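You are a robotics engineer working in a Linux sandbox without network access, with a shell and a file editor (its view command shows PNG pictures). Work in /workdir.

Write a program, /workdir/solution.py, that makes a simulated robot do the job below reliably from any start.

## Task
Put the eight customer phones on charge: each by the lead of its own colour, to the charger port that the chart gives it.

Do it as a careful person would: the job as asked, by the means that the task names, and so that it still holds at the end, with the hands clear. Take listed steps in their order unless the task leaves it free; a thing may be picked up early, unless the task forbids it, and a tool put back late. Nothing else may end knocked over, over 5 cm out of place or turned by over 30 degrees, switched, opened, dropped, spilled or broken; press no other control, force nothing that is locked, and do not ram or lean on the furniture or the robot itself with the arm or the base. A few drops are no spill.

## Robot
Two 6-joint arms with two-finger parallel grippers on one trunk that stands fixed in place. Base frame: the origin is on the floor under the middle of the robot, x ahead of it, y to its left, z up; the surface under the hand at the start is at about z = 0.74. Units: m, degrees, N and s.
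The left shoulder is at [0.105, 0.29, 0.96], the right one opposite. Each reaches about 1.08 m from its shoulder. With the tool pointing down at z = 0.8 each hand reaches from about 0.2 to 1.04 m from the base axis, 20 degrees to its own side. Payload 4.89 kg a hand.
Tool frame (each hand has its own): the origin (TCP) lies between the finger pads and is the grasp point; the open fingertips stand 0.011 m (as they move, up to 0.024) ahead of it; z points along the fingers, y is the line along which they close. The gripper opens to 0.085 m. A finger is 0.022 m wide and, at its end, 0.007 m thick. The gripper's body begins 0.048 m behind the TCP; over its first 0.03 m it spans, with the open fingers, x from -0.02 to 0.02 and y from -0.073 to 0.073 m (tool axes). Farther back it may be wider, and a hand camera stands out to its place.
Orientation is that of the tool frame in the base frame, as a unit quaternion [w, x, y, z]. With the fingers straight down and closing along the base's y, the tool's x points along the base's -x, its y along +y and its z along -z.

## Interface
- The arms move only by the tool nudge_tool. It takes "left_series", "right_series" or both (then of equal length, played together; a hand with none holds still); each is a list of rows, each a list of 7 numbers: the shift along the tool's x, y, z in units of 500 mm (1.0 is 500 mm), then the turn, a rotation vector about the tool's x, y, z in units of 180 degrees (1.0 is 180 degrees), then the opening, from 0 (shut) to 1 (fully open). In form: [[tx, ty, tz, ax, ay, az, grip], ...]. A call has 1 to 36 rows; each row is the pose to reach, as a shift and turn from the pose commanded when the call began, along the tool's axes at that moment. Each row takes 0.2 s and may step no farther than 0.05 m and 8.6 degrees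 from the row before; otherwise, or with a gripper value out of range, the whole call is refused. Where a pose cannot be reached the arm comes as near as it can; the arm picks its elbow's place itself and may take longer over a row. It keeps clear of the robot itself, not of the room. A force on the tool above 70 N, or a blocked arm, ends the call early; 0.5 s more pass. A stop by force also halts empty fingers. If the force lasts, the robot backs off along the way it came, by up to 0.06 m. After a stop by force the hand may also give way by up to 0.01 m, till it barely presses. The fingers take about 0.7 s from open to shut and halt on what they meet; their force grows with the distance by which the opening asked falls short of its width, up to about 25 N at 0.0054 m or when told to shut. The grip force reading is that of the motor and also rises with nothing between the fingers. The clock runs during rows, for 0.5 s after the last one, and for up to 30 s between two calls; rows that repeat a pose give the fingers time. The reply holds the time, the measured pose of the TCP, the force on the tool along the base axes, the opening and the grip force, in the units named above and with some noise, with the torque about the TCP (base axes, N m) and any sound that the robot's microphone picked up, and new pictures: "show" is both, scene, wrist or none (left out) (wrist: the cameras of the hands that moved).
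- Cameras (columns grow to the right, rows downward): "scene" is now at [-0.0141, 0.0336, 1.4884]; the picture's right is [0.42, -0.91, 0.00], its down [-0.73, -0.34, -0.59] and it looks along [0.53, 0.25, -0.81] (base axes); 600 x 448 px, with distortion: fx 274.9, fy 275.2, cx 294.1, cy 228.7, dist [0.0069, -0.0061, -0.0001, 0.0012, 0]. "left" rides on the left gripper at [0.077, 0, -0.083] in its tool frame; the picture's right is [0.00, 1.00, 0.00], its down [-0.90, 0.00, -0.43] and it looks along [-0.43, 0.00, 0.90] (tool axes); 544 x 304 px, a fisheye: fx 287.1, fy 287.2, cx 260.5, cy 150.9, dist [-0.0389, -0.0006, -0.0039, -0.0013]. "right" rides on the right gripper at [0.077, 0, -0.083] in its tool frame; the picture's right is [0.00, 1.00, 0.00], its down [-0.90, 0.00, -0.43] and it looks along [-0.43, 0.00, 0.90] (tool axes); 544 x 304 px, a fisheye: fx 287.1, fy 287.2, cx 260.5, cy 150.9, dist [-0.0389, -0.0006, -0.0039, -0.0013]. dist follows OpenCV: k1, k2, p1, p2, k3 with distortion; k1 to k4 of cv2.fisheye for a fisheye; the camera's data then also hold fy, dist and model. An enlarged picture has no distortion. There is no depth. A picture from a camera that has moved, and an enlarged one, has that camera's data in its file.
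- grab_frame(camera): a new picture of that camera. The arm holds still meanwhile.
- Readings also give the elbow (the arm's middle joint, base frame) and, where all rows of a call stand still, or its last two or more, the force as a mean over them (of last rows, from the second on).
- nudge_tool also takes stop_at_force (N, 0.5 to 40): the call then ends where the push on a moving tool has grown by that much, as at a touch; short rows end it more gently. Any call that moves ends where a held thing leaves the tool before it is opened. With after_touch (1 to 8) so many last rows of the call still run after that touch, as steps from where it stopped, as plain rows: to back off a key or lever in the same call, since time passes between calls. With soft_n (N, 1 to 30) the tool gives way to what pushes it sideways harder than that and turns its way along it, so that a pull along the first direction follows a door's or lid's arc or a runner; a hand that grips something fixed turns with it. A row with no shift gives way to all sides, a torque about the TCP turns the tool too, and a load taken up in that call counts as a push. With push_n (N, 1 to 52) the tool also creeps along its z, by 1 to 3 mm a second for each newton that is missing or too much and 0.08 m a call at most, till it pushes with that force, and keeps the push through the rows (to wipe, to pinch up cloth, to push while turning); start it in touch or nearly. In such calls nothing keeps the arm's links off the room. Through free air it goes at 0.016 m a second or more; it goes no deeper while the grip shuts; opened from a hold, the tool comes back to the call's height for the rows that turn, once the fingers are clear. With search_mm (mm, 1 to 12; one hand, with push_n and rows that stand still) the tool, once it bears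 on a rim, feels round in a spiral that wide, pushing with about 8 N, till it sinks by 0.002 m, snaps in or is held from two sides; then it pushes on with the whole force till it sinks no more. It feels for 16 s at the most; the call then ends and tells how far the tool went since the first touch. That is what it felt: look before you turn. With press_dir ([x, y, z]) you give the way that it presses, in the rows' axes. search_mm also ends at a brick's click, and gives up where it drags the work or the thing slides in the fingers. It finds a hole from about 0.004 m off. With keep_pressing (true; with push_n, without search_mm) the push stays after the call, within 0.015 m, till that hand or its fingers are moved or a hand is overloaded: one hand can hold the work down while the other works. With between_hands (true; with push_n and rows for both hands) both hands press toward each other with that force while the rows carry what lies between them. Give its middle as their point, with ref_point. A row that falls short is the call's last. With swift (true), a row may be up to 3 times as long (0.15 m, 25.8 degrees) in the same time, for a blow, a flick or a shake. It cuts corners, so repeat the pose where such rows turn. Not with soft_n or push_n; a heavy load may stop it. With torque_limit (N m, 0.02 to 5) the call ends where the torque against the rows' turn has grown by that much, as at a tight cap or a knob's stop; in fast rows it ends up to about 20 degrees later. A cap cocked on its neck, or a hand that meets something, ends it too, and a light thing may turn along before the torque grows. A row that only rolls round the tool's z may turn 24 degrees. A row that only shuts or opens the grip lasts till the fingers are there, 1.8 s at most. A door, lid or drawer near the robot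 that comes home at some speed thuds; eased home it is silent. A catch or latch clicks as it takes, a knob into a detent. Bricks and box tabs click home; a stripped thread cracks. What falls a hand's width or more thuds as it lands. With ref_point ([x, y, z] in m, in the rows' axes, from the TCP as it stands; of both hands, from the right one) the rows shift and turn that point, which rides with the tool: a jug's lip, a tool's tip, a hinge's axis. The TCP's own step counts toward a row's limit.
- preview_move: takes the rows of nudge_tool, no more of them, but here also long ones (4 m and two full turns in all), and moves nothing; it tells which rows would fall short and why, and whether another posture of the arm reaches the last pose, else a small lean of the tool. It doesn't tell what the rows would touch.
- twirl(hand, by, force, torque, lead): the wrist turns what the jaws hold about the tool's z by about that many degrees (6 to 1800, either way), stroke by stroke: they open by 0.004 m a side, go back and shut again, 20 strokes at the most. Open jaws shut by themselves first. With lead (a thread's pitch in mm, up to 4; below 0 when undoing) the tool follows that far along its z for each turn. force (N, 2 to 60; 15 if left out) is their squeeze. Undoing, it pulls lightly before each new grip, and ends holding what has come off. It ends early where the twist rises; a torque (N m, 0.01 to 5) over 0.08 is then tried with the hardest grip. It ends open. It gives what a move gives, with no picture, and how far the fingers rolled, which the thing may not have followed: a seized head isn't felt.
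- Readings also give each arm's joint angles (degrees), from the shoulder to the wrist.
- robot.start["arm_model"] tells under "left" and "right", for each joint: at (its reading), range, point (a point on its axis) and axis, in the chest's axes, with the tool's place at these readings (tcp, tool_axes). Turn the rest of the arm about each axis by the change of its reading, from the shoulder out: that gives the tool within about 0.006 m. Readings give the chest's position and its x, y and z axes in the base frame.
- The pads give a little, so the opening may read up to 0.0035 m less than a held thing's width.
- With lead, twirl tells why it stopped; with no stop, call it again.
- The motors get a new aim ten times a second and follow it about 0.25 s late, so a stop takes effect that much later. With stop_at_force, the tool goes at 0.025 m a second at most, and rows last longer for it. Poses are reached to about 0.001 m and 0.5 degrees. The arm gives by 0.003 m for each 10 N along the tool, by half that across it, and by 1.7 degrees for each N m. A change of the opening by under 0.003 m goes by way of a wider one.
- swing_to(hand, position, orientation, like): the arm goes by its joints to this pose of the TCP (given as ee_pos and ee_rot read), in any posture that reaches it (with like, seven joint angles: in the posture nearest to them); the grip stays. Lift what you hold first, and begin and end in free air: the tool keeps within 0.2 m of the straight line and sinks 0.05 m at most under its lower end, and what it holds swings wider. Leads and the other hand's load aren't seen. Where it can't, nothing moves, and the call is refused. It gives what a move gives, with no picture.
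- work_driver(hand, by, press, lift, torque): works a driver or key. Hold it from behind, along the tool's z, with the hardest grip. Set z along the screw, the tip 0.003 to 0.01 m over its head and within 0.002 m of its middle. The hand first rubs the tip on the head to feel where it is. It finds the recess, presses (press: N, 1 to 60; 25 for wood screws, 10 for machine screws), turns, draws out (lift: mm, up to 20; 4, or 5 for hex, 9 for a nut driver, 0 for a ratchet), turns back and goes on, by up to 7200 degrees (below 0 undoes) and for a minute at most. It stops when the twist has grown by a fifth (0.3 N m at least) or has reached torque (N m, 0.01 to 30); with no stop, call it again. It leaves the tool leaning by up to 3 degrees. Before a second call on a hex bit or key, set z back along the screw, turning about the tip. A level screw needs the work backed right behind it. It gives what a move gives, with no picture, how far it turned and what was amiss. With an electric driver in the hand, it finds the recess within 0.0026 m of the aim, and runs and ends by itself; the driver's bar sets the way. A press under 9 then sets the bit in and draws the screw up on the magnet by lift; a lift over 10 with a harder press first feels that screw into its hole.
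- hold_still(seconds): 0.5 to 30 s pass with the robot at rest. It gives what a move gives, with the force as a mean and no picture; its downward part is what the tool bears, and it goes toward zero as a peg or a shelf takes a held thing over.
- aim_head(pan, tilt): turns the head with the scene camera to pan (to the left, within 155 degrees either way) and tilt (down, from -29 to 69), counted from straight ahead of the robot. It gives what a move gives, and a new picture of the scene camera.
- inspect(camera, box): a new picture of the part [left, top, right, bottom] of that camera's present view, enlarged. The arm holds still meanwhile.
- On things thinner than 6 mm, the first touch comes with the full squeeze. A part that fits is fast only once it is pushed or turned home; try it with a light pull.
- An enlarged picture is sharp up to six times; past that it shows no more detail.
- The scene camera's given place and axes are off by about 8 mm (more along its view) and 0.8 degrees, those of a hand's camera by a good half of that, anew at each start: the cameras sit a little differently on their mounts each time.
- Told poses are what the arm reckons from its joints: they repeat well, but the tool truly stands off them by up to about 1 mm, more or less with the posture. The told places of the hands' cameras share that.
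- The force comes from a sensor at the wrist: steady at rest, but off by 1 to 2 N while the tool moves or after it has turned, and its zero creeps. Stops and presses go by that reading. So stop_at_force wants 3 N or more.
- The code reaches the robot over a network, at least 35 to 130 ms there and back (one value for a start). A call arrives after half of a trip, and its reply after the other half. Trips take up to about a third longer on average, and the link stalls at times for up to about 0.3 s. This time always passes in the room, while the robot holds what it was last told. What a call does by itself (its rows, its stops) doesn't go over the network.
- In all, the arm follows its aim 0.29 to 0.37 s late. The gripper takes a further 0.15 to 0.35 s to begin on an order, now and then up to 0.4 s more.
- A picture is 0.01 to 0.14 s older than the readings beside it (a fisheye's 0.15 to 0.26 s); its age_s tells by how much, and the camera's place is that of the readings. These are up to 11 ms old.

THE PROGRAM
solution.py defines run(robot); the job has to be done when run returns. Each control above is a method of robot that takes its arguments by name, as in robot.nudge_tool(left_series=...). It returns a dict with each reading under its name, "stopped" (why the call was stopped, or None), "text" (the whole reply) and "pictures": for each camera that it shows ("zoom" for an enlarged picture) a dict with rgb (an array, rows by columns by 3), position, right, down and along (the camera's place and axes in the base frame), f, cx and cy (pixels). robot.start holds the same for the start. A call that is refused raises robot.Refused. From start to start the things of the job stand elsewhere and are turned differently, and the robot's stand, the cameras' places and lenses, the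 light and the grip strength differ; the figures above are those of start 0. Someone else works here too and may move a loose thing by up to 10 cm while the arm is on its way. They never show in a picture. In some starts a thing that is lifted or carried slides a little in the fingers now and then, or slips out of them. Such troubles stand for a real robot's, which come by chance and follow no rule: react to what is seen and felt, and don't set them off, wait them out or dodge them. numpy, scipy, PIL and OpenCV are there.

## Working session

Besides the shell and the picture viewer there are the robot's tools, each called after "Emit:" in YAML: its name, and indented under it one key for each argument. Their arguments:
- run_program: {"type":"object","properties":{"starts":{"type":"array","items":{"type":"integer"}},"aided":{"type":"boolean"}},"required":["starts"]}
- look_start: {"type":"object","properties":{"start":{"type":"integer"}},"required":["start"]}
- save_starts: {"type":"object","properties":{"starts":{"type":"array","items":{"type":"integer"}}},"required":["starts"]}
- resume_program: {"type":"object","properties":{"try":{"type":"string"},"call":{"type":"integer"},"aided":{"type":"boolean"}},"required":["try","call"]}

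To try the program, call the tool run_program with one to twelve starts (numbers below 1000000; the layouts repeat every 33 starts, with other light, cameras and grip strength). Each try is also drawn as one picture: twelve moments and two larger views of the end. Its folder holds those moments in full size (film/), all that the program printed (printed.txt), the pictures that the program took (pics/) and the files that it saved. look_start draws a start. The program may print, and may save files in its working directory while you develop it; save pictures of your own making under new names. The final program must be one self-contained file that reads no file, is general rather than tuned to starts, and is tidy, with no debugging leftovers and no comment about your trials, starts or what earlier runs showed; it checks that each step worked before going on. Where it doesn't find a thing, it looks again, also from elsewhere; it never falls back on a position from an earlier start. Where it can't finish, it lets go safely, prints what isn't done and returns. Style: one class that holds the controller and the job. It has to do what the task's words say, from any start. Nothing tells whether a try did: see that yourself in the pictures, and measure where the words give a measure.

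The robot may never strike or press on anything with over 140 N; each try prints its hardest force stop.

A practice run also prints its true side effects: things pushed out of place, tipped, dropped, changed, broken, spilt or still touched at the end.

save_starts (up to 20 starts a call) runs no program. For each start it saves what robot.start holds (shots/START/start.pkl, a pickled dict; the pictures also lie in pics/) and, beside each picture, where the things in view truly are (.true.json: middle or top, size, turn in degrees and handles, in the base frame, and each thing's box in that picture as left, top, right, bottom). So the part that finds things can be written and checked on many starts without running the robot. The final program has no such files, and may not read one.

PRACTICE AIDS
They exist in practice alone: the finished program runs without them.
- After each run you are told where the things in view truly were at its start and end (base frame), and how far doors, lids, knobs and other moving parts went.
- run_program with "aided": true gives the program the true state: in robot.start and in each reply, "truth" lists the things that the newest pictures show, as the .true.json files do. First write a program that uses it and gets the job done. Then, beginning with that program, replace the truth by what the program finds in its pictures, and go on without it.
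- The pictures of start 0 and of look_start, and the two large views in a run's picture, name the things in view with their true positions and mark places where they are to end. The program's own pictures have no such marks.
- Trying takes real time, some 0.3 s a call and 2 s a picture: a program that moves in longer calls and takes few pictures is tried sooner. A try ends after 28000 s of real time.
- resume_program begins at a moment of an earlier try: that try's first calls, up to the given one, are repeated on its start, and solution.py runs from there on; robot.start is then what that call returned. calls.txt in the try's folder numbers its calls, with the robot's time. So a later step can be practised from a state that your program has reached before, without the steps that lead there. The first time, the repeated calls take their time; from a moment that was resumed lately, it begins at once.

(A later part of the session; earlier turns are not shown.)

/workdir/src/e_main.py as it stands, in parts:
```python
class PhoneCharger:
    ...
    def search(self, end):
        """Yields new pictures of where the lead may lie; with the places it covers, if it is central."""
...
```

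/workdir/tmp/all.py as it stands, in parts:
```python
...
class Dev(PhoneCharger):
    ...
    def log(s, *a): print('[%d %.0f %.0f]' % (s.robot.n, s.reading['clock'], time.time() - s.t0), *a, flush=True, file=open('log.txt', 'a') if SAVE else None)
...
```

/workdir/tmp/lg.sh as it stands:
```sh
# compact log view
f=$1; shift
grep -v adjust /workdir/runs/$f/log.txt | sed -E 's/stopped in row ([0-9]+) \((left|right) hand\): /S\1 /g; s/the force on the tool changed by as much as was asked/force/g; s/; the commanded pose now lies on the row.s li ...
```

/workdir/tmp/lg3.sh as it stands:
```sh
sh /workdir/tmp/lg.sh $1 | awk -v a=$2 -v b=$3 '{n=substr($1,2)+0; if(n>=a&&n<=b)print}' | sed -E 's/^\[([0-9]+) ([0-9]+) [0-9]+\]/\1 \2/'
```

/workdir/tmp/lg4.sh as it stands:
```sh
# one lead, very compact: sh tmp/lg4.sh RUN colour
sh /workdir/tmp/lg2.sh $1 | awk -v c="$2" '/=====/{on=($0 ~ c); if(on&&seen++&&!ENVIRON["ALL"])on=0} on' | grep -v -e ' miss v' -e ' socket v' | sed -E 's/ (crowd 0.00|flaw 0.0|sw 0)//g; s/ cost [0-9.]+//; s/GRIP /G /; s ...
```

```bash
cd /workdir; cat src/z_dev.py; cat tmp/lg2.sh; sed -n 1,60p src/a_geom.py; cat src/d_grip.py
```

```text
import pickle, time, functools, traceback, zlib
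np.set_printoptions(suppress=True, linewidth=200)
SAVE = True; LIMIT = 1e9
def E(F): return '(%.1f %.1f %.1f | %.0f %.0f %.0f)' % (*F[:3, 3] * 1000, *(Rotation.from_matrix(F[:3, :3] @ turned(0, 0.001)).as_euler('ZYX', degrees=True)))
def D(A, B): G = np.linalg.inv(A) @ B; return '(%.1f %.1f %.1f | %.1f %.1f %.1f)' % (*G[:3, 3] * 1000, *np.degrees(Rotation.from_matrix(G[:3, :3]).as_rotvec()))
class Counted:
    def __init__(s, r): s.r, s.n = r, 0
    def __getattr__(s, k):
        a = getattr(s.r, k)
        if k in ('start', 'Refused'): return a
        def f(**kw): s.n += 1; return a(**kw)
        return f
class Dev(PhoneCharger):
    def __init__(s, robot):
        global JOB; JOB = s; s.t0 = time.time(); s.npic = 0; s.notes = []
        super().__init__(Counted(robot))
    def log(s, *a): print('[%d %.0f %.0f]' % (s.robot.n, s.reading['clock'], time.time() - s.t0), *a, flush=True, file=open('log.txt', 'a') if SAVE else None)
    def play(s, frames, opening=None, **o):
        if s.reading['clock'] > LIMIT: raise TimeoutError
        r = super().play(frames, opening, **o)
        extra = [l for l in s.reading['text'].split('\n') if l and not l.startswith(('left_', 'right_', 'clock', 'chest', 'head p', 'left joints', 'right joints'))]
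        s.log('  mv', s.hand[0], len(frames), E(s.tool() @ pose(rot=FINGERS_DOWN)), 'err', ((s.tool() - frames[-1])[:3, 3] * 1000).round(1), 'F', s.force(), 'w %.1f' % (s.width() * 1000), *(extra or [r or '']))
        return r
    def look(s, *a, **k):
        v = super().look(*a, **k); s.npic += 1; v.n = s.npic; v.tool = s.tool(); v.width = s.width(); s.keep(v); return v
    def look_at_desk(s, *a, **k):
        v = super().look_at_desk(*a, **k); s.keep(v); return v
    def keep(s, v):
        if SAVE: open('v%03d.pkz' % v.n, 'wb').write(zlib.compress(pickle.dumps(dict(vars(v), rgb=v.rgb.astype(np.uint8))), 1))
    def survey(s, *a, **k):
        v = super().survey(*a, **k); s.log('survey', a[0].round(2), v and v.n); return v
    def calibrate(s):
        super().calibrate(); s.log('calibrated', s.hand, D(np.eye(4), s.station[s.hand]), D(np.eye(4), s.mount[s.hand]))
    def note(s, k, end): s.notes.append('%s:%s' % (k, end.colour[:2] + end.name[:2]))
    def told_grip(s, g): s.log('GRIP', g and '%s %s direct %d slope %d side %d width %.0f open %.0f crowd %.2f flaw %.1f skew %.0f sw %d cost %.1f' % (g.end.name, g.hand, g.direct, g.slope, g.side, g.width * 1000, g.opening * 1000, g.crowd, g.flaw, g.skew, g.swivel, g.cost)); return g
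    def line_up(s, end, plug): s.log('line up', end.colour, end.name, E(plug)); return s.told_grip(super().line_up(end, plug))
    def line_up_on_cable(s, end, *a): s.note('CABLE', end); return s.told_grip(super().line_up_on_cable(end, *a))
    def connect(s, pair):
        s.log('=====', pair[0].colour); super().connect(pair); s.log('DONE' if pair[1].seated else 'FAILED', pair[0].colour); after_lead(s, pair)
    def lay_out(s): s.log('lay out'); s.held.end.name == 'charger' or s.note('lay', s.held.end); return super().lay_out()
    def rider_on(s, *a):
        r = super().rider_on(*a)
        if r: s.log('RIDER', r.colour); s.note('RIDER', r)
        return r
    def unplug(s, end): s.log('UNPLUG'); s.note('UNPLUG', end); return super().unplug(end)
    def landing(s, end): r = super().landing(end); s.log('landing %.0f' % (np.degrees(np.arctan2(r[1], r[0])) % 360)); return r
    def push_home(s, seat):
        n = s.robot.n; r = super().push_home(seat); s.log('PUSH', r, 'calls', s.robot.n - n, D(seat, s.tool() @ s.held.held))
        if not r: s.note('MISS', s.held.end)
        return r
    def check_hold(s):
        old = s.held.held; FITS.clear(); r = super().check_hold(); s.log('hold v%d' % s.npic, D(old, s.held.held), '%.2f %.2f n%d' % (FITS[0], max(FITS), len(FITS))); mark([s.npic], s.held.end.shape, s.tool() @ s.held.held); return r
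    def check_plugs(s):
        s.log('CHECK pops', s.pops); super().check_plugs(); s.log('seen', *['%.2f' % e.seen for e in s.ends], 'v%d' % s.npic)
    def clear_socket(s, *a):
        v = s.look(s.held.end.socket, 0.035); s.log('miss v%d' % v.n); super().clear_socket(*a)
    def recover(s): m = traceback.format_exc().split('\n')[-2]; s.log('TROUBLE', m if 'RuntimeError' in m else traceback.format_exc()); s.notes.append('T:' + '_'.join(m.split()[1:5])); return super().recover()
    def release(s, *a): s.held.end.name == 'phone' and not s.held.end.seated and s.log('RELEASE', E(s.tool() @ s.held.held)); return super().release(*a)
def after_lead(job, pair): pass
FITS = []; MARKS = []
def mark(ns, shape, F):
    MARKS.append((ns, vars(shape), F))
    if SAVE: pickle.dump(MARKS, open('marks.pkl', 'wb'))
def spy(name, show):
    f = globals()[name]
    def g(*a, **k): r = f(*a, **k); show(r, *a); return r
    globals()[name] = g
spy('fit_plug', lambda r, *a: FITS.append(r[1]))
spy('measure_plug', lambda r, vs, l, sh, *a: (JOB.log('measured', [v.n for v in vs], E(r[0]), '%.2f' % r[1]), mark([v.n for v in vs], sh, r[0])))
spy('spot_plugs', lambda r, v, l, sh, *a: r and JOB.log(' spotted v%d w%.0f' % (v.n, sh.width * 1000), *['%.2f%s' % (q, E(F)) for q, F in r]))
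spy('spot_socket', lambda r, v, p, *a: JOB.log('socket v%d' % v.n, None if r is None else ((r - p) * 1000).round(1)))
spy('adjust', lambda r, si, *a: JOB.log(' adjust', [len(x[1]) for x in si], '%.2f' % r[2], D(np.eye(4), r[0]), D(np.eye(4), r[1])))
spy('name_colours', lambda r, *a: JOB.log('colours', *r[0], '%.2f' % r[1]))
def run(robot):
    job = Dev(robot)
    try: main(job)
    except Exception: job.log(traceback.format_exc()); job.notes.append('CRASH')
    m = ('END seated', sum(bool(e.seated) for e in job.ends), 'pics', job.npic, 'real %.0f' % (time.time() - job.t0), *job.notes); job.log(*m); SAVE and print(*m)
def main(job): job.run()
sh /workdir/tmp/lg.sh $1 | grep -v -e ' mv ' -e spotted -e 'line up' -e 'scene v' -e colours -e 'final' -e 'lay out' -e DONE | sed -E 's/^\[([0-9]+) [0-9]+ [0-9]+\]/\1/; s/ width [0-9]+ open/ o/; s/ crowd -0.01//; s/(charger|phone) left //; s/direct /d/; s/slope /s/; s/side /x/; s/RuntimeError: //; s/measured \[([0-9]+, )*([0-9]+)\]/m\2/; s/([0-9]{2,})\.[0-9]/\1/g' | awk '/GRIP|landing|PUSH|survey/{sub(/^[0-9]+ /,""); printf " ; %s",$0; next}{printf "\n%s",$0}' | cut -c1-260
"""Puts eight phones on charge, each by its own lead, to the port that the chart names."""
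import re
from contextlib import suppress
from itertools import product
from types import SimpleNamespace as Record

import cv2
import numpy as np
from scipy import ndimage
from scipy.optimize import least_squares, linear_sum_assignment
from scipy.spatial import cKDTree
from scipy.spatial.transform import Rotation

HANDS = ("left", "right")
AHEAD, LEFT, UP = np.eye(3)
MM = 0.001

# The charging station in its own frame: the origin is on the desk under the middle of the
# row of ports, x runs toward the rack, y to the left. Boxes are (x0, x1, y0, y1, z0, z1).
DESK_HEIGHT = 0.74
PORTS = np.array([[0.0, 0.105 - 0.030 * i, 0.062] for i in range(8)])
LAMPS = PORTS + [0.017, 0.0, -0.0004]
SLOTS = np.array([[0.110, 0.119 - 0.034 * i, 0.0] for i in range(8)])
CHARGER = (-0.026, 0.026, -0.128, 0.128, 0.0, 0.062)
RACK = (0.063, 0.157, -0.146, 0.146, 0.0, 0.050)
DESK = (-0.328, 0.47, -1.2, 0.388, -0.1, 0.0)
ICONS = np.array([[0.396 - 0.023 * i, y, 0.250 - 0.051 * i]
                  for y in (0.083, -0.119) for i in range(4)])
WALLS = [(-2.0, 2.0, 0.388, 2.0, -1.0, 2.0), (0.46, 2.0, -2.0, 2.0, -1.0, 2.0)]
CHART = [(0.284 + 0.45 * low, 0.47, -0.217, 0.217, low, high)
         for low, high in ((0.058, 0.09), (0.09, 0.13), (0.13, 0.2), (0.2, 0.4))]
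FURNITURE = [
    CHARGER, RACK, *CHART,
    (-0.012, 0.012, -0.144, 0.144, 0.0, 0.008),  # the charger's lugs
    (0.307, 0.47, 0.162, 0.178, 0.0, 0.06),      # the chart's feet
    (0.307, 0.47, -0.178, -0.162, 0.0, 0.06),
    (-0.08, 0.47, -0.56, -0.42, 0.0, 0.11),      # someone else's work
    (-0.08, 0.47, -1.2, -0.55, 0.0, 0.36)]
# How likely the arches of plugged cables are to sway so far out of their box.
SWAYS = ((0.8, (-0.01, 0.02, -0.005, 0.05, 0.0, 0.025)),
         (0.4, (-0.03, 0.08, -0.09, 0.09, 0.0, 0.025)))
SEARCH_SPOTS = np.array([[x, y, 0.0] for x, y in (
    (0.19, 0.21), (-0.09, 0.21), (-0.19, 0.0), (-0.08, -0.24), (0.19, -0.23), (0.25, 0.0),
    (-0.22, 0.24), (-0.22, -0.27))])

# Plugs in their own frame: the origin is the middle of the body's front face, x runs toward
# the metal tip, y along the wide side. The tip's sections are (x, width, thickness, rounding);
# the fingers stay behind the front face by the setback.
PLUGS = {
    "usb": Record(
        length=24 * MM, width=17 * MM, thick=9 * MM, round=3 * MM, setback=3 * MM,
        tip=MM * np.array([(0, 12, 4.5, 0.1), (7, 12, 4.5, 0.1), (8.95, 10.7, 2.6, 0.1)])),
    "flat": Record(
        length=22 * MM, width=13 * MM, thick=7.8 * MM, round=2.55 * MM, setback=1.8 * MM,
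        tip=MM * np.array([(0, 8.3, 2.6, 1), (6.35, 8.3, 2.6, 1), (6.65, 7.7, 2, 0.7)])),
    "barrel": Record(
        length=22 * MM, width=10 * MM, thick=10 * MM, round=3.6 * MM, setback=1.8 * MM,
        tip=MM * np.array([(0, 5.5, 5.5, 2.75), (8.5, 5.5, 5.5, 2.75), (9, 4.5, 4.5, 2.25)])),
}
SLEEVE = Record(length=9 * MM, wide=3.43 * MM, narrow=2.42 * MM)
# ---------------------------------------------------------------- grips

def finger_reach(opening):
    """How far the fingertips stand ahead of the TCP; they swing on links."""
    return FINGER_TIP - 0.057 + np.sqrt(0.057 ** 2 - (opening / 2 - 0.007) ** 2)


def finger_corners(opening):
    reach = opening / 2 + FINGER_THICK
    return grid([-FINGER_HALF, FINGER_HALF], [-reach, reach], [FINGER_TIP])


def breadth(shape, roll):
    """How broad a plug's body is when rolled by so many degrees."""
    sin, cos = abs(np.sin(np.radians(roll))), abs(np.cos(np.radians(roll)))
    return shape.width * cos + shape.thick * sin - 2 * shape.round * np.minimum(sin, cos)


def skew_of(held):
    """The plug's roll between the pads: 0 where they pinch its narrow sides."""
    return np.degrees(np.arctan2(-held[1, 2], held[1, 1]))


def steady_skew(shape, skew):
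    """The nearest roll at which the pads lie on two flats of the body rather than on corners."""
    if shape.width == shape.thick:
        return skew
    off = (skew - np.array([0, 43, -43, 90]) + 90) % 180 - 90
    return skew - min(off - np.clip(off, [-11, -7, -7, -11], [11, 7, 7, 11]), key=abs)


def squeezed(shape, held, width=None):
    """The hold, with the plug rolled onto the pair of flats that fits pads this far apart."""
    if shape.width == shape.thick:
        return held
    rests, slack = np.array([0, 48, -48, 90]), np.array([15, 5, 5, 2])
    off = (skew_of(held) - rests + 90) % 180 - 90
    misfit = abs(breadth(shape, rests) - width) / MM if width else (0.05, 0, 0, 0)
    best = (misfit + abs(off) / 90).argmin()
    return held @ pose(rot=turned(roll=(np.clip(off, -slack, slack) - off)[best]))


def grips_of(shape, plug, swivel):
    """Ways to pinch a lying plug's body from its sides, as deeply as the desk allows.

    The slope is the tool's angle to the plug. A swivelled tool stands askew over the plug,
    which the closing fingers then turn; they ride over it unless they stand low beside its tip.
    """
    roll = np.degrees(np.arctan2(plug[2, 1], plug[2, 2]))
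    steady, grips = steady_skew(shape, roll), []
    slopes = [slope for slope in SLOPES if not swivel or slope > 66 + 0.6 * abs(swivel)]
    for skew, slope, side in product({roll} if swivel else {roll, steady}, slopes, (1, -1)):
        level = plug @ pose(rot=turned(roll=-skew))
        width, depth = breadth(shape, skew), breadth(shape, skew + 90)
        rot = turned(pitch=90 + slope) @ turned(180 if side > 0 else 0)
        sin, cos = np.sin(np.radians(slope)), abs(np.cos(np.radians(slope)))
        setback = shape.setback + np.clip(slope - 90, 0, 25) / 5 * MM
        end = [-setback - FINGER_HALF * sin, 0, FINGER_HALF * cos - depth / 2 - 2 * MM]
        own = pose(end - FINGER_TIP * rot[:, 2], rot)
        lift = max(0.6 * MM - out_of(level @ own, finger_corners(width + 0.008))[:, 2].min(), 0)
        tool, middle = level @ shifted(own, lift * UP), out_of(plug, [-shape.length / 2, 0, 0])
        grips.append(Record(
            tool=pose(middle, turned(swivel)) @ shifted(tool, -middle),
            held=np.linalg.inv(tool) @ plug, slope=slope, side=side, skew=skew, swivel=swivel,
            width=width + 0.026 * abs(np.sin(np.radians(swivel))),
            flaw=max(lift / MM - 2.6, 0) + abs(skew - steady) / 4 + abs(swivel) / 10))
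    return grips


def hovering(tool):
    """The pose from which a grip is looked over and approached."""
    return shifted(tool, 0.018 * UP) @ pose([0, 0, -0.032])


def backed_off(tool):
    """The pose in which the open fingers are clear of a seated plug."""
    return tool @ pose([0, 0, -0.04])


def tightness(room):
    """The cost of a pose that eats into the safety margin."""
    return np.where(room < -2 * MM, np.inf, np.maximum(1 - room / MM, 0))


def nearness(frames, frame):
    """1 for the same pose, fading over some 15 degrees or 3 cm."""
    return np.exp(-((frames - frame) ** 2 @ [8, 8, 8, 1000]).sum(-1))


def finger_gap(views, grip):
    """The share of the fingers' way that other things cover, and the gap a side that is best."""
    bare = [((view.labels == 0) & ~view.hidden).astype(np.float32) for view in views]
    options = []
    for gap in (7 * MM, 4 * MM, 2.2 * MM):
        across = grip.width / 2 + np.arange(1.6 * MM, gap + FINGER_THICK + MM, MM)
        spots = out_of(grip.tool, grid(np.linspace(-FINGER_HALF, FINGER_HALF, 12),
                                       [*across, *-across], FINGER_TIP - np.arange(4) * 2 * MM))
        spots = spots[spots[:, 2] < spots[:, 2].min() + 4 * MM] * [1, 1, 0] + 2 * MM * UP
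        free = [sample(image, project(view, spots)) for view, image in zip(views, bare)]
        options.append((np.mean(np.max(free or [1], 0) < 0.5), gap))
    return min(options, key=lambda option: option[0] - option[1])
```

```bash
cd /workdir; sh tmp/lg4.sh 021_start270 red | cut -c1-250 | head -40; echo; echo ------; sh tmp/lg4.sh 021_start272 red | head -30; echo; cat runs/021_start270/printed.txt | head -30; ls runs/021_start270 | head -20
```

```text
27 ===== red ; sv [-.09 .21] 14 ; sv [.19 .21] 15
35 m17 (247 198 5.1 | -59 2 3) .87 ; G d0 s90 x1 crowd .05 k3
48 m19 (-201 -208 2.5 | -107 8 -0) .95 ; G d1 s42 x1 k-0
55 hv20 .91 ; T3(2.9) ; sv [-.19 .04] 21
67 m23 (-151 -22 4.8 | -140 0 53) .92 ; G d1 s42 x1 flaw 1.7 k50
73 hv24 .96 ; F9(-20)
87 hv27 .63
87 TROUBLE its plug did not go into the socket
89 RELEASE (-193 37 14 | 144 0 17) ; sv [-.19 .04] 28
98 m30 (-79 46 6.3 | -114 10 87) .86 ; G d0 s113 x1 k87
104 RELEASE (-207 91 15 | -171 0 59) ; sv [-.19 .09] 31
112 m33 (-185 91 4.7 | -156 14 82) .58 ; G d1 s42 x1 k82
118 hv34 .93 ; F7(-19)
130 hv37 .93 ; F7(-19)
142 hv40 .94 ; F7(-20)
153 TROUBLE its plug did not go into the socket
155 RELEASE (-207 128 17 | 167 0 61) ; sv [-.19 .12] 43
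164 m45 (-150 118 5.7 | -139 20 -57) .66 ; G d1 s35 x-1 crowd .02 k-50
170 hv46 .62 ; F7(-19)
182 hv49 .73 ; F7(-20)
194 hv52 .59
194 TROUBLE its plug did not go into the socket
194 RELEASE (101 111 189 | -148 90 -58) ; sv [.09 .1] 53
202 m55 (106 210 -1.8 | 22 -1 89) .63 ; G d1 s72 x1 flaw 8.8 k89
208 hv56 .43 ; F7(-19)
220 hv59 .36
220 TROUBLE its plug did not go into the socket
222 RELEASE (-210 115 7.1 | 170 0 60) ; sv [-.19 .11] 60
231 m62 (-39 100 6.5 | -60 2 123) .75 ; G d1 s65 x1 flaw .5 k130
237 hv63 .56 ; F7(-20)
250 hv66 .77 ; F7(-19)
262 hv69 .81 ; F7(-20)
273 TROUBLE its plug did not go into the socket
275 RELEASE (-143 -78 17 | -147 0 122) ; sv [-.13 -.07] 72
284 m74 (-121 -67 3.8 | -99 13 -15) .84 ; G d1 s42 x1 k-11
290 hv75 .89 ; F7(-20)
302 hv78 .88 ; F7(-19)
314 hv81 .89 ; F7(-20)
325 TROUBLE its plug did not go into the socket
327 RELEASE (-203 47 8.8 | 166 0 -0) ; sv [-.19 .05] 84

------
29 ===== red ; sv [-.09 .21] 15 ; sv [.19 .21] 16
37 m18 (221 173 4.0 | -80 1 0) .95 ; G d0 s85 x-1 flaw .1 k0
50 m20 (-233 -208 5.1 | -114 12 34) .53 ; G None ; sv [-.24 -.22] 21
56 m23 (-233 -210 2.2 | -114 11 -1) .96 ; G d1 s42 x1 k-1
63 hv24 .79 ; T4(-.8) ; sv [-.19 .04] 25
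76 m27 (-176 48 3.3 | -164 0 43) .94
78 m28 (-176 49 4.0 | -164 -0 43) .90 ; G d0 s85 x1 flaw 1.7 k43
84 RELEASE (-178 -7.9 16 | 160 0 0) ; sv [-.17 -.] 29
92 m31 (-126 16 5.5 | -150 -1 -4) .86 ; G d0 s85 x1 k-4
98 RELEASE (-209 101 15 | 163 -0 -14) ; sv [-.19 .1] 32
106 m34 (-184 78 4.0 | 178 0 25) .94
108 m35 (-184 78 4.0 | 178 0 25) .94 ; G d0 s85 x1 flaw 4.0 k25
114 RELEASE (-180 151 13 | 109 -0 14) ; sv [-.17 .15] 36
122 m38 (-178 140 2.0 | 147 2 27) .93 ; G d1 s35 x1 flaw 4.9 k27
128 hv39 .73 ; F9(-21)
142 hv42 .60
142 TROUBLE its plug did not go into the socket
144 RELEASE (-191 120 12 | 122 0 14) ; sv [-.18 .12] 43
153 m45 (-153 114 3.8 | -130 9 121) .91
155 m46 (-153 114 3.8 | -130 9 122) .91 ; G d1 s79 x1 crowd .11 flaw 2.1 k122
157 TROUBLE the fingers did not get down bexit ; sv [-.14 .12] 47
164 m49 (-150 108 6.1 | -129 7 -61) .81
166 m50 (-151 108 5.5 | -130 8 -59) .70 ; G d0 s125 x-1 flaw 1.9 k-50
172 RELEASE (-163 -60 16 | -133 -0 0) ; sv [-.15 -.05] 51
180 m53 (-102 .3 4.2 | -89 1 -43) .74 ; G d1 s42 x1 flaw 1.0 k-43
186 hv54 .71 ; F9(-20)
200 hv57 .52
200 TROUBLE its plug did not go into the socket
202 RELEASE (-164 -63 15 | -141 -0 0) ; sv [-.15 -.05] 58
211 m60 (-66 -24 5.4 | -99 -0 -42) .87 ; G d0 s125 x1 flaw 3.2 k-42 sw -30

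The red lead: its plug did not go into the socket.
The red lead: its plug did not go into the socket.
The red lead: its plug did not go into the socket.
The red lead: its plug did not go into the socket.
The red lead: its plug did not go into the socket.
The red lead: its plug did not go into the socket.
The red lead: its plug did not go into the socket.
The red lead: the fingers did not close on it.
The green lead: the fingers did not get down beside it.
The green lead: it slipped out of the fingers.
The green lead: the fingers did not close on it.
The green lead: the arm did not arrive (stopped in row 11 (left hand): the held thing left the tool; the commanded pose is now the measured one).
The green lead: no free way for the arm.
The green lead: no free way for the arm.
The green lead: no free way for the arm.
END seated 5 pics 211 real 2809 MISS:reph T:its_plug_did_not lay:reph lay:reph MISS:reph MISS:reph MISS:reph T:its_plug_did_not lay:reph MISS:reph MISS:reph T:its_plug_did_not lay:reph lay:reph lay:reph MISS:reph T:its_plug_did_not lay:reph MISS:reph MISS:reph MISS:reph T:its_plug_did_not lay:reph MISS:reph MISS:reph MISS:reph T:its_plug_did_not lay:reph MISS:reph MISS:reph MISS:reph T:its_plug_did_not lay:reph UNPLUG:rech T:the_fingers_did_not lay:reph lay:yeph T:the_fingers_did_not MISS:grch MISS:grch T:it_slipped_out_of lay:grph T:the_fingers_did_not T:the_arm_did_not lay:grph T:no_free_way_for T:no_free_way_for T:no_free_way_for TIMEOUT |1500|
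calls.txt
film
film.png
log.txt
marks.pkl
pics
printed.txt
solution.py
v001.pkz
v002.pkz
v003.pkz
v004.pkz
v005.pkz
v006.pkz
v007.pkz
v008.pkz
v009.pkz
v010.pkz
v011.pkz
v012.pkz
```

```bash
cd /workdir; for r in 017 018 021; do for d in runs/${r}_*; do echo $d $(grep -h "END seated" $d/printed.txt | cut -c1-400); done; done
```

```text
runs/017_start166 END seated 16 pics 120 real 1773 lay:reph lay:blph lay:blph lay:blph MISS:puph |878|
runs/017_start169 END seated 16 pics 139 real 2056 MISS:rech MISS:yech T:its_plug_did_not lay:piph CABLE:pich lay:pica MISS:piph MISS:piph T:its_plug_did_not lay:piph |1058|
runs/017_start172 END seated 16 pics 118 real 1572 lay:reph lay:blph lay:blph lay:piph |813|
runs/017_start175 END seated 16 pics 113 real 1613 MISS:blch lay:blph T:the_arm_did_not |845|
runs/017_start176 END seated 16 pics 115 real 1582 T:it_slipped_out_of lay:blph T:no_free_way_for T:no_free_way_for T:no_free_way_for |832|
runs/017_start177 END seated 16 pics 95 real 1425 MISS:blch |702|
runs/017_start179 END seated 16 pics 100 real 1457 lay:blph |730|
runs/017_start183 END seated 16 pics 167 real 1982 T:it_slipped_out_of lay:blph lay:orph lay:orph lay:orph lay:orph lay:orph lay:orph lay:orph lay:orph |1109|
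runs/017_start192 END seated 16 pics 126 real 1732 lay:blph lay:grph lay:grph lay:grph lay:grph lay:puph |930|
runs/017_start193 END seated 16 pics 170 real 2273 lay:reph T:the_arm_did_not lay:grph T:the_arm_did_not lay:grph MISS:grph T:it_slipped_out_of UNPLUG:grch lay:orph lay:orph T:the_arm_did_not UNPLUG:orch lay:orph lay:orph lay:orph |1235|
runs/017_start196 END seated 16 pics 126 real 1985 MISS:yech MISS:whph MISS:whph T:it_slipped_out_of lay:puph lay:puph lay:puph lay:puph |1040|
runs/017_start223 END seated 16 pics 114 real 1628 lay:blph lay:blph RIDER:grch CABLE:grch lay:grca T:the_fingers_did_not |804|
runs/018_start183 END seated 16 pics 143 real 1683 lay:blph lay:puph lay:piph lay:piph lay:piph lay:piph lay:piph |983|
runs/018_start223 END seated 16 pics 124 real 1576 T:it_has_shifted_in lay:blph CABLE:yech lay:yeca lay:yeph RIDER:grch T:it_has_shifted_in |911|
runs/018_start233 END seated 16 pics 114 real 1334 lay:blph |786|
runs/018_start234 END seated 16 pics 143 real 1923 T:no_free_way_for T:no_free_way_for T:the_arm_did_not T:it_has_shifted_in lay:puph |1122|
runs/018_start240 END seated 16 pics 116 real 1653 MISS:yech MISS:grph T:its_plug_did_not lay:grph T:the_arm_did_not |923|
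runs/018_start244 END seated 16 pics 110 real 1515 lay:whph MISS:whph T:it_has_shifted_in lay:whph |845|
runs/018_start246 END seated 16 pics 151 real 2328 MISS:rech MISS:blph T:its_plug_did_not lay:blph T:the_fingers_did_not lay:yeph CABLE:yech lay:yeca T:the_arm_did_not MISS:yeph T:its_plug_did_not lay:yeph T:the_arm_did_not lay:grph MISS:grph MISS:puph |1250|
runs/018_start248 END seated 16 pics 103 real 1319 lay:blph |745|
runs/018_start251 END seated 16 pics 102 real 1358 MISS:rech |774|
runs/018_start252 END seated 16 pics 108 real 1301 |760|
runs/018_start257 END seated 16 pics 172 real 2062 T:the_arm_did_not T:it_has_shifted_in lay:puph T:a_plug_was_heard CABLE:puch T:the_fingers_did_not CABLE:puch lay:puca |1234|
runs/018_start260 END seated 16 pics 108 real 1285 lay:reph |755|
runs/021_start233 END seated 16 pics 136 real 1679 lay:reph lay:reph lay:reph lay:reph lay:reph lay:reph lay:reph lay:reph lay:reph lay:orph |994|
runs/021_start257 END seated 16 pics 130 real 1711 lay:blph T:it_has_shifted_in lay:blph UNPLUG:blch lay:blph |992|
runs/021_start264 END seated 16 pics 117 real 1457 lay:reph T:it_has_shifted_in lay:blph CABLE:yech lay:yeca |825|
runs/021_start265 END seated 16 pics 123 real 1789 lay:blph lay:grph MISS:whph T:its_plug_did_not lay:whph MISS:piph MISS:piph |951|
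runs/021_start268 END seated 16 pics 162 real 2151 T:it_has_shifted_in lay:yeph MISS:whph MISS:whph MISS:whph T:its_plug_did_not lay:whph lay:piph MISS:piph T:a_plug_was_heard lay:piph |1131|
runs/021_start269 END seated 16 pics 141 real 1930 MISS:reph MISS:reph MISS:reph T:its_plug_did_not lay:reph lay:reph lay:reph lay:puph |1076|
runs/021_start270 END seated 5 pics 211 real 2809 MISS:reph T:its_plug_did_not lay:reph lay:reph MISS:reph MISS:reph MISS:reph T:its_plug_did_not lay:reph MISS:reph MISS:reph T:its_plug_did_not lay:reph lay:reph lay:reph MISS:reph T:its_plug_did_not lay:reph MISS:reph MISS:reph MISS:reph T:its_plug_did_not lay:reph MISS:reph MISS:reph MISS:reph T:its_plug_did_not lay:reph MISS:reph MISS:reph MISS:reph T:its_plug_di
runs/021_start271 END seated 16 pics 119 real 1453 MISS:blch lay:blph lay:blph T:the_arm_did_not |804|
runs/021_start272 END seated 6 pics 186 real 2685 lay:reph lay:reph lay:reph MISS:reph T:its_plug_did_not lay:reph T:the_fingers_did_not lay:reph MISS:reph T:its_plug_did_not lay:reph lay:reph MISS:reph T:it_has_shifted_in lay:reph lay:blph lay:blph lay:blph T:it_slipped_out_of MISS:blph T:its_plug_did_not lay:blph lay:blph MISS:blph T:its_plug_did_not lay:blph UNPLUG:blch lay:blph T:it_slipped_out_of lay:blph lay:
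runs/021_start274 END seated 16 pics 103 real 1383 |765|
runs/021_start276 END seated 16 pics 108 real 1525 T:the_arm_did_not MISS:grch lay:puph |823|
runs/021_start282 END seated 16 pics 120 real 1846 lay:blph lay:grph lay:puph MISS:piph T:its_plug_did_not lay:piph MISS:piph T:it_has_shifted_in lay:piph |954|
```

```bash
cd /workdir; sh tmp/lg3.sh 021_start270 60 135 | cut -c1-230; cat tmp/t6.py
```

```text
60 100 mv l 2 (-45.1 73.8 103.6 | -1 -43 2) err [ 0.3 0.3 -10.4] F [ 1.3 0.6 -0.8] w 23.9 
61 101 mv l 3 (-102.3 65.1 159.0 | -8 -45 12) err [ 0.1 -0.7 0.2] F [ 0.7 0. -0.3] w 23.9 
62 104 mv l 10 (-177.2 13.5 299.7 | -35 15 9) err [ 0. -0.8 0.7] F [ 0.5 0.6 -2. ] w 85.1 
63 104 survey [-0.19 0.04 0. ] 21
63 104 spotted v21 w13 0.96(-151.9 -22.8 5.0 | -141 0 0) 0.74(-52.7 136.2 5.0 | -160 0 90)
63 104 line up red phone (-151.9 -22.8 5.0 | -141 0 0)
64 108 mv l 13 (-140.1 83.3 57.8 | 28 46 -7) err [-0.4 -0.9 -0.6] F [ 0.3 1.3 -5.8] w 36.9 
66 109 mv l 3 (-112.8 8.9 64.2 | 39 48 -0) err [0.1 0.2 0.5] F [ 0.3 1.9 -5.4] w 26.8 
67 109 measured [22, 23] (-151.2 -22.9 4.8 | -140 0 53) 0.92
67 109 GRIP phone left direct 1 slope 42 side 1 width 11 open 25 crowd 0.00 flaw 1.7 skew 50 sw 0 cost 2.6
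68 112 mv l 2 (-131.8 -4.7 41.9 | 37 48 -4) err [-0.1 0.5 0.8] F [ 0.9 1.4 -5.1] w 24.9 
69 113 mv l 4 (-131.6 -5.7 25.1 | 38 48 -4) err [ 0.1 -0.5 -0. ] F [ 0.3 1. -5.5] w 24.9 
70 114 mv l 1 (-131.7 -5.6 25.1 | 38 48 -4) err [ 0. -0.4 -0. ] F [ 0.4 1.3 -5.1] w 10.8 
71 115 mv l 3 (-114.5 10.9 64.3 | 38 48 -4) err [-0.1 0.2 -0.3] F [-0.2 1.4 -6.1] w 10.8 
72 121 mv l 23 (134.2 98.5 216.9 | 140 -42 -0) err [-0.5 0.2 0.5] F [ 0.3 -0.1 -3.6] w 10.8 
73 121 hold v24 (0.1 -0.5 0.4 | 3.5 -0.9 0.3) 0.96 0.96 n3
74 122 mv l 5 (126.5 107.4 176.0 | 144 -42 -1) err [-0.4 0.4 0.1] F [ 1. -0.3 -2.5] w 10.8 
75 126 mv l 14 (126.9 107.6 169.6 | 144 -43 -1) err [ 0.1 0.5 10.4] F [ 0.1 -1. 1.7] w 10.8 S14 force
76 129 mv l 12 (126.4 106.3 164.1 | 144 -43 -1) err [-0.5 -1.3 11.1] F [-2.4 -0.8 26.5] w 10.8 
77 135 mv l 28 (126.1 108.0 164.5 | 144 -43 -1) err [-0.7 -0.9 5.3] F [ 0.1 -1.9 10.8] w 10.8 
78 137 mv l 10 (125.8 108.5 164.8 | 144 -42 -1) err [-0.3 -7.5 0.3] F [-0.1 -0.6 -0.3] w 10.8 S8 force
79 139 mv l 6 (125.3 109.9 176.9 | 144 -42 -1) err [-0.5 -0.1 -0.9] F [ 0.4 -0.2 -1.9] w 10.8 
80 142 mv l 8 (126.3 102.0 174.8 | 144 -43 -1) err [ 0.2 2. -0.1] F [-0.6 0. -1.5] w 10.8 S8 force
81 143 mv l 6 (126.8 100.3 188.2 | 144 -43 -1) err [ 0.5 -0.2 0.4] F [-1. 0.6 -1.8] w 10.8 
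82 144 mv l 2 (126.8 107.7 186.9 | 144 -43 -1) err [ 0.7 -0.3 -0. ] F [-0.4 -0.7 -0.4] w 10.8 
82 144 PUSH False calls 9 (-20.1 0.0 -0.6 | 0.1 -0.1 0.2)
83 144 miss v25
84 149 mv l 18 (126.8 107.1 175.8 | 144 -43 -0) err [-0.1 0.1 0.9] F [ 0.1 -0.2 -2.9] w 10.8 
85 150 mv l 4 (136.3 99.6 216.6 | 144 -43 -0) err [-0.2 -0.3 0.4] F [-0.2 0.4 -3.9] w 10.8 
86 150 socket v26 None
87 150 hold v27 (0.0 0.0 0.0 | -0.5 0.0 0.0) 0.44 0.63 n25
87 150 TROUBLE RuntimeError: its plug did not go into the socket
87 150 lay out
88 159 mv l 28 (-178.8 11.7 43.1 | -3 37 46) err [-0.1 -0.7 2. ] F [-1.4 -0.3 -1.2] w 10.8 
89 160 mv l 3 (-179.1 12.0 30.8 | -3 36 46) err [-0.4 -0.4 -0.3] F [-1.1 -0.4 -0.1] w 10.8 
89 160 RELEASE (-193.1 37.4 14.2 | 144 0 17)
90 162 mv l 1 (-179.1 12.0 30.8 | -3 36 46) err [-0.4 -0.4 -0.3] F [-1.3 -0.6 -0.7] w 24.9 
91 163 mv l 3 (-167.3 -11.5 66.3 | -3 36 46) err [-0.3 -0. -0.6] F [-1.2 -0.7 -0.9] w 24.9 
92 164 mv l 2 (-156.1 -35.4 101.9 | -3 36 46) err [-0.6 -0.2 -0.3] F [-0.9 -1. -0.7] w 24.9 
93 166 mv l 9 (-143.2 62.7 297.8 | 19 19 11) err [-0.4 0.2 -0.2] F [-0.4 0. -1.7] w 85.1 
94 166 survey [-0.19 0.04 0. ] 28
94 166 spotted v28 w13 0.97(-79.2 47.9 5.0 | -117 0 90) 0.74(-19.6 137.8 5.0 | 42 0 90) 0.76(-146.4 153.4 5.0 | -33 0 90)
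94 166 line up red phone (-79.2 47.9 5.0 | -117 0 90)
95 169 mv l 10 (-135.4 73.1 111.3 | 59 -25 6) err [-0.6 0.2 -0.4] F [ 0.2 0.4 -0.3] w 31.9 
97 171 mv l 3 (-83.8 39.8 72.1 | 63 -28 -0) err [-0.4 0.3 -0.4] F [-0.5 0.5 0.1] w 22.0 
98 171 measured [29, 30] (-79.5 46.3 6.3 | -114 10 87) 0.86
98 171 GRIP phone left direct 0 slope 113 side 1 width 8 open 22 crowd 0.00 flaw 0.0 skew 87 sw 0 cost 8.2
99 173 mv l 2 (-78.5 50.3 42.2 | 67 -33 -0) err [-0.6 0.3 0.2] F [-0.8 -0.2 0.5] w 22.0 
100 174 mv l 4 (-78.3 50.1 25.6 | 67 -34 -0) err [-0.4 0.1 -0.4] F [-0.7 0.2 0.5] w 22.0 
101 175 mv l 1 (-78.3 50.1 25.6 | 67 -34 -0) err [-0.4 0.1 -0.4] F [-0.7 0. 0.3] w 8.4 
101 175 lay out
102 178 mv l 3 (-86.3 34.4 69.7 | 67 -34 -0) err [-0.9 0.5 -0.6] F [ 0. 0.4 -1. ] w 8.4 
103 181 mv l 11 (-199.4 83.4 41.7 | -2 -20 31) err [ 0.6 -0.5 -0. ] F [-0.6 -0.5 1.6] w 8.4 
104 182 mv l 3 (-199.1 83.3 32.2 | -2 -20 31) err [ 0.9 -0.6 0.5] F [-1. -0.3 1.1] w 8.4 
104 182 RELEASE (-207.9 91.1 15.9 | -171 0 59)
105 184 mv l 1 (-199.1 83.3 32.2 | -2 -20 31) err [0. 0. 0.] F [-0.5 -0.3 1.6] w 22.4 
106 185 mv l 3 (-210.1 68.2 75.1 | -2 -20 31) err [-0.1 0.3 -0.4] F [-0.1 -0.1 1.1] w 22.4 
107 187 mv l 8 (-133.1 47.6 294.6 | -12 19 10) err [ 0.2 0.7 -0.1] F [-1.1 -0.1 -1. ] w 85.1 
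108 187 survey [-0.19 0.09 0. ] 31
108 187 spotted v31 w13 0.95(-187.0 90.6 5.0 | -153 0 90) 0.69(-28.3 172.6 5.0 | 42 0 90) 0.78(-185.3 92.0 5.0 | -156 0 90)
108 187 line up red phone (-187.0 90.6 5.0 | -153 0 90)
109 190 mv l 8 (-115.3 33.5 73.0 | 21 38 -0) err [ 0.2 -0. -0.5] F [-0.6 1. -2.1] w 31.9 
111 192 mv l 4 (-142.5 113.3 63.5 | 27 48 -0) err [-0.3 0.1 -0.2] F [ 0.1 1. -3.1] w 22.0 
112 192 measured [32, 33] (-185.7 91.3 4.7 | -156 14 82) 0.58
112 192 GRIP phone left direct 1 slope 42 side 1 width 9 open 23 crowd 0.00 flaw 0.0 skew 82 sw 0 cost 2.4
113 193 mv l 3 (-165.4 100.1 42.3 | 24 34 -0) err [ 0.1 -0. 0.3] F [-0.5 0.7 -2. ] w 22.0 
114 195 mv l 4 (-165.5 100.0 25.8 | 24 34 -0) err [ 0. -0.1 -0.2] F [-0.1 1.3 -2.4] w 22.0 
115 196 mv l 1 (-165.5 100.0 25.9 | 24 34 -0) err [ 0. -0.1 -0.1] F [-0.8 0.9 -2.4] w 8.4 
116 197 mv l 3 (-148.9 107.1 69.7 | 24 34 -0) err [ 0.2 -0.2 -0.6] F [-0.8 0.6 -2.8] w 8.4 
117 201 mv l 13 (82.2 120.0 216.4 | -2 -42 0) err [-0.4 0. -0. ] F [-1.1 -0.6 1.5] w 8.4 
118 201 hold v34 (-1.6 0.2 0.5 | 7.4 0.6 0.8) 0.89 0.93 n3
119 202 mv l 6 (94.1 116.9 173.8 | 5 -43 1) err [-0.4 0.1 -0.5] F [-0.8 0.8 1.5] w 8.4 
120 206 mv l 15 (95.8 116.3 157.2 | 5 -43 1) err [ 0.4 -0.5 -0.4] F [ 0.1 -1. 0. ] w 8.4 
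121 208 mv l 7 (95.5 124.2 157.0 | 5 -43 1) err [-0.3 -0.1 -0.2] F [-0.5 -0.7 -0.6] w 8.4 
122 210 mv l 6 (95.3 125.4 169.7 | 5 -43 1) err [-0.2 -0.3 -0.3] F [0.6 0.1 0.1] w 8.4 
123 213 mv l 13 (95.9 108.2 172.5 | 5 -43 1) err [ 0.2 -0.1 -0.8] F [-0.8 0.7 -0.8] w 8.4 
124 215 mv l 6 (95.4 106.4 185.1 | 5 -43 1) err [-0.5 -0.3 -0.4] F [ 0. 1.1 -0.5] w 8.4 
125 216 mv l 3 (95.5 115.9 184.9 | 5 -43 1) err [-0.3 -0.4 -0.4] F [ 0.2 0. -0.7] w 8.4 
125 216 PUSH False calls 7 (-19.8 -1.0 -0.9 | -0.0 -0.1 -0.1)
126 216 miss v35
127 221 mv l 18 (94.5 116.7 172.6 | 5 -43 1) err [-0. -0.1 -0.7] F [-0.8 0. 0.3] w 8.4 
128 222 mv l 4 (82.2 115.1 214.4 | 5 -43 1) err [-0.3 -0.5 -0.2] F [ 0.1 0.5 -0.8] w 8.4 
129 222 socket v36 None
130 222 hold v37 (0.0 -0.0 0.4 | -3.6 -0.3 -0.4) 0.92 0.93 n3
131 224 mv l 5 (96.0 117.1 174.0 | 2 -42 0) err [ 0.1 -0.4 -0.4] F [-0.9 0.2 -0.2] w 8.4 
132 227 mv l 14 (96.1 118.2 157.7 | 2 -42 0) err [-0.2 0.3 -0.1] F [-0.1 0.3 0.4] w 8.4 
133 229 mv l 7 (96.5 126.3 157.6 | 2 -42 0) err [ 0.4 0.1 -0.1] F [ 0.1 -1.2 -0.5] w 8.4 
134 231 mv l 6 (96.7 127.6 170.1 | 2 -42 0) err [ 0.2 -0.2 -0.5] F [ 0.3 -0.6 -1.5] w 8.4 
135 234 mv l 13 (95.9 110.2 173.0 | 2 -42 0) err [-0.1 0. -0.4] F [-0.4 0. 0.3] w 8.4 
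exec(open('tmp/env.py').read())
# python tmp/t6.py cols size RUN:n,n ...   plain views
ims=[]; S=int(sys.argv[2])
for a in sys.argv[3:]:
    d,ns=a.split(':')
    for n in map(int,ns.split(',')):
        v=LV(d,n); im=cv2.resize(v.rgb[...,::-1].astype(np.uint8),(S,S),interpolation=cv2.INTER_CUBIC); cv2.putText(im,d[9:]+':%d'%n,(3,14),0,.5,(0,255,0),1); ims.append(im)
mont(ims,'tmp/a.png',int(sys.argv[1]),1)
```

```bash
cd /workdir; python tmp/t6.py 4 380 021_start270:23,24,25,26,27,34,35,36
```

```text
(no output)
```

View /workdir/tmp/a.png

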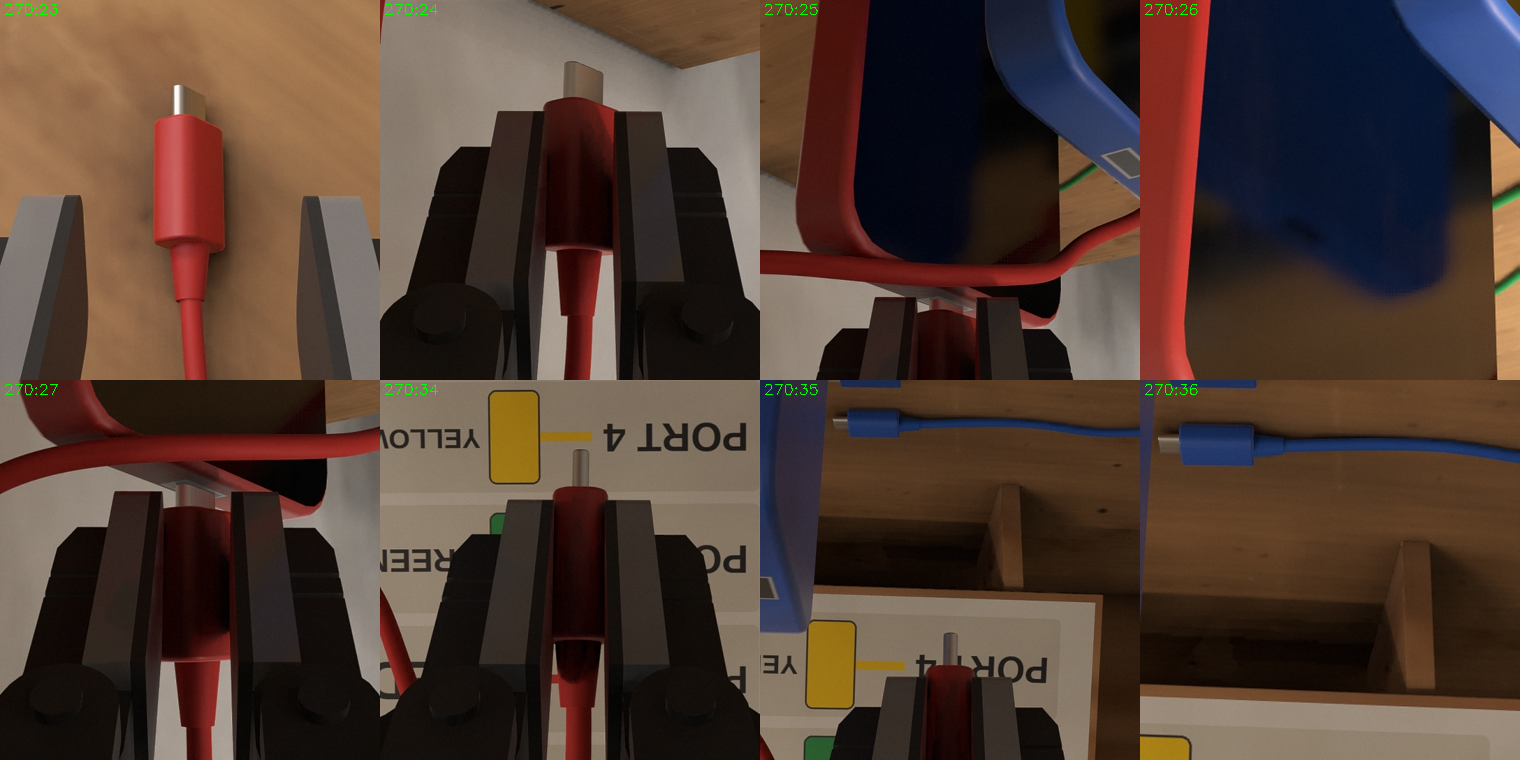

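```bash
cd /workdir; cat > tmp/miss.py <<'EOF'
import re,glob,sys,collections
rows=[]
for d in sorted(glob.glob('runs/01[5-8]_*')+glob.glob('runs/02[1-9]_*')):
    try: L=open(d+'/log.txt').read().split('\n')
    except: continue
    col=None; g=None; first=True; h=None; w=None; m=None
    for i,l in enumerate(L):
        if '=====' in l: col=l.split()[-1]
        if ' measured ' in l: m=float(l.split()[-1])
        if 'GRIP' in l and 'direct' in l:
            t=l.split(); g=dict(end=t[4],hand=t[5],**{t[k]:float(t[k+1]) for k in range(6,len(t)-1,2)}); first=True
        if ' hold v' in l: h=l
        if ' mv ' in l: w=float(re.search(r' w ([\d.]+)',l).group(1)); mv=l
        if 'PUSH' in l and g and first:
            first=False
            ok='True' in l; calls=int(re.search(r'calls (\d+)',l).group(1))
            rows.append((d[5:],col,g,ok,calls,float(h.split()[-2]),w,m,l.split()[0][1:],re.search(r'\| (-?\d+)',mv).group(1),h))
import pickle; pickle.dump(rows,open('tmp/missrows.pkl','wb'))
def cls(r):
    if r[2]['end']=='charger': k='usb'
    elif r[1] in('orange','purple','pink'): k=r[1]
    else: k='flat'
    s=abs((r[2]['skew']+90)%180-90)
    return k,('0' if s<20 else '45' if s<68 else '90')
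c=collections.defaultdict(list)
for r in rows:
    if r[0] in('021_start270',) and r[1]=='red' and int(r[8])>90: continue
    c[cls(r)].append(r)
for k in sorted(c):
    R=c[k]; print(k,len(R),'miss',sum(not r[3] for r in R),'calls',sorted(collections.Counter(r[4] for r in R if r[3]).items()))
for k in sorted(c):
  for r in c[k]:
    if not r[3] and r[2]['end']=='phone': print(r[0],r[8],r[1],'slope %(slope)d side %(side)d flaw %(flaw).1f skew %(skew)d'%r[2],'w',r[6],'meas',r[7],'yaw',r[9],'calls',r[4],r[10].split('] ')[1])
EOF
python tmp/miss.py; sed -n 60,90p src/a_geom.py
```

```text
SLEEVE = Record(length=9 * MM, wide=3.43 * MM, narrow=2.42 * MM)
CABLE = Record(length=22 * MM, width=3.6 * MM, thick=3.6 * MM, round=1.8 * MM, setback=0.0)

# For each colour: its look beside WOOD, its phone's plug, height and half width.
WOOD = (160, 122, 86)
COLOURS = {
    "red": Record(rgb=(205, 58, 52), plug="flat", height=0.1405, half=0.036),
    "blue": Record(rgb=(58, 100, 195), plug="flat", height=0.1445, half=0.036),
    "yellow": Record(rgb=(215, 180, 48), plug="barrel", height=0.1225, half=0.026),
    "green": Record(rgb=(55, 145, 72), plug="flat", height=0.1405, half=0.036),
    "white": Record(rgb=(225, 222, 220), plug="flat", height=0.1445, half=0.036),
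    "orange": Record(rgb=(222, 118, 52), plug="barrel", height=0.1225, half=0.026),
    "purple": Record(rgb=(125, 70, 172), plug="flat", height=0.1405, half=0.036),
    "pink": Record(rgb=(232, 145, 180), plug="flat", height=0.1445, half=0.036),
}
GLOSS_AND_SHADE = {"orange": ((212, 138, 91), (230, 156, 108), (185, 84, 18)),
                   "yellow": ((222, 204, 112), (235, 222, 140), (130, 88, 10)),
                   "pink": ((200, 173, 205), (195, 175, 225)), "purple": ((192, 154, 216),)}

# The right arm; the left one is its mirror image.
ARM_BASE = np.array([0.06, -0.42, 0.96])
UPPER_ARM, FOREARM, WRIST_SIDE, WRIST_AHEAD, TOOL_LENGTH = 0.425, 0.392, 0.134, 0.1, 0.2421
JOINT_LOW = np.radians([-165, -90, 9, -60, 18, -171])
JOINT_HIGH = np.radians([165, 108, 156, 268, 162, 171])
MIRROR = np.diag([1.0, -1.0, 1.0])
FINGERS_DOWN = np.diag([-1.0, 1.0, -1.0])
FULL_OPENING = 0.085
FINGER_TIP, FINGER_HALF, FINGER_THICK = 0.0232, 0.011, 0.0075
SLOPES = (30, 35, 42, 50, 58, 65, 72, 79, 85, 90, 96, 102, 108, 113, 118, 125, 135)
HAND_CAMERA = np.array([0.077, 0.0, -0.083])
HAND_CAMERA_AXES = np.array([[0.0, -0.903, -0.4297], [1.0, 0.0, 0.0], [0.0, -0.4297, 0.903]])Traceback (most recent call last):
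  File "/workdir/tmp/miss.py", line 9, in <module>
    if ' measured ' in l: m=float(l.split()[-1])
                            ~~~~~^^^^^^^^^^^^^^^
ValueError: could not convert string to float: 'one'
```

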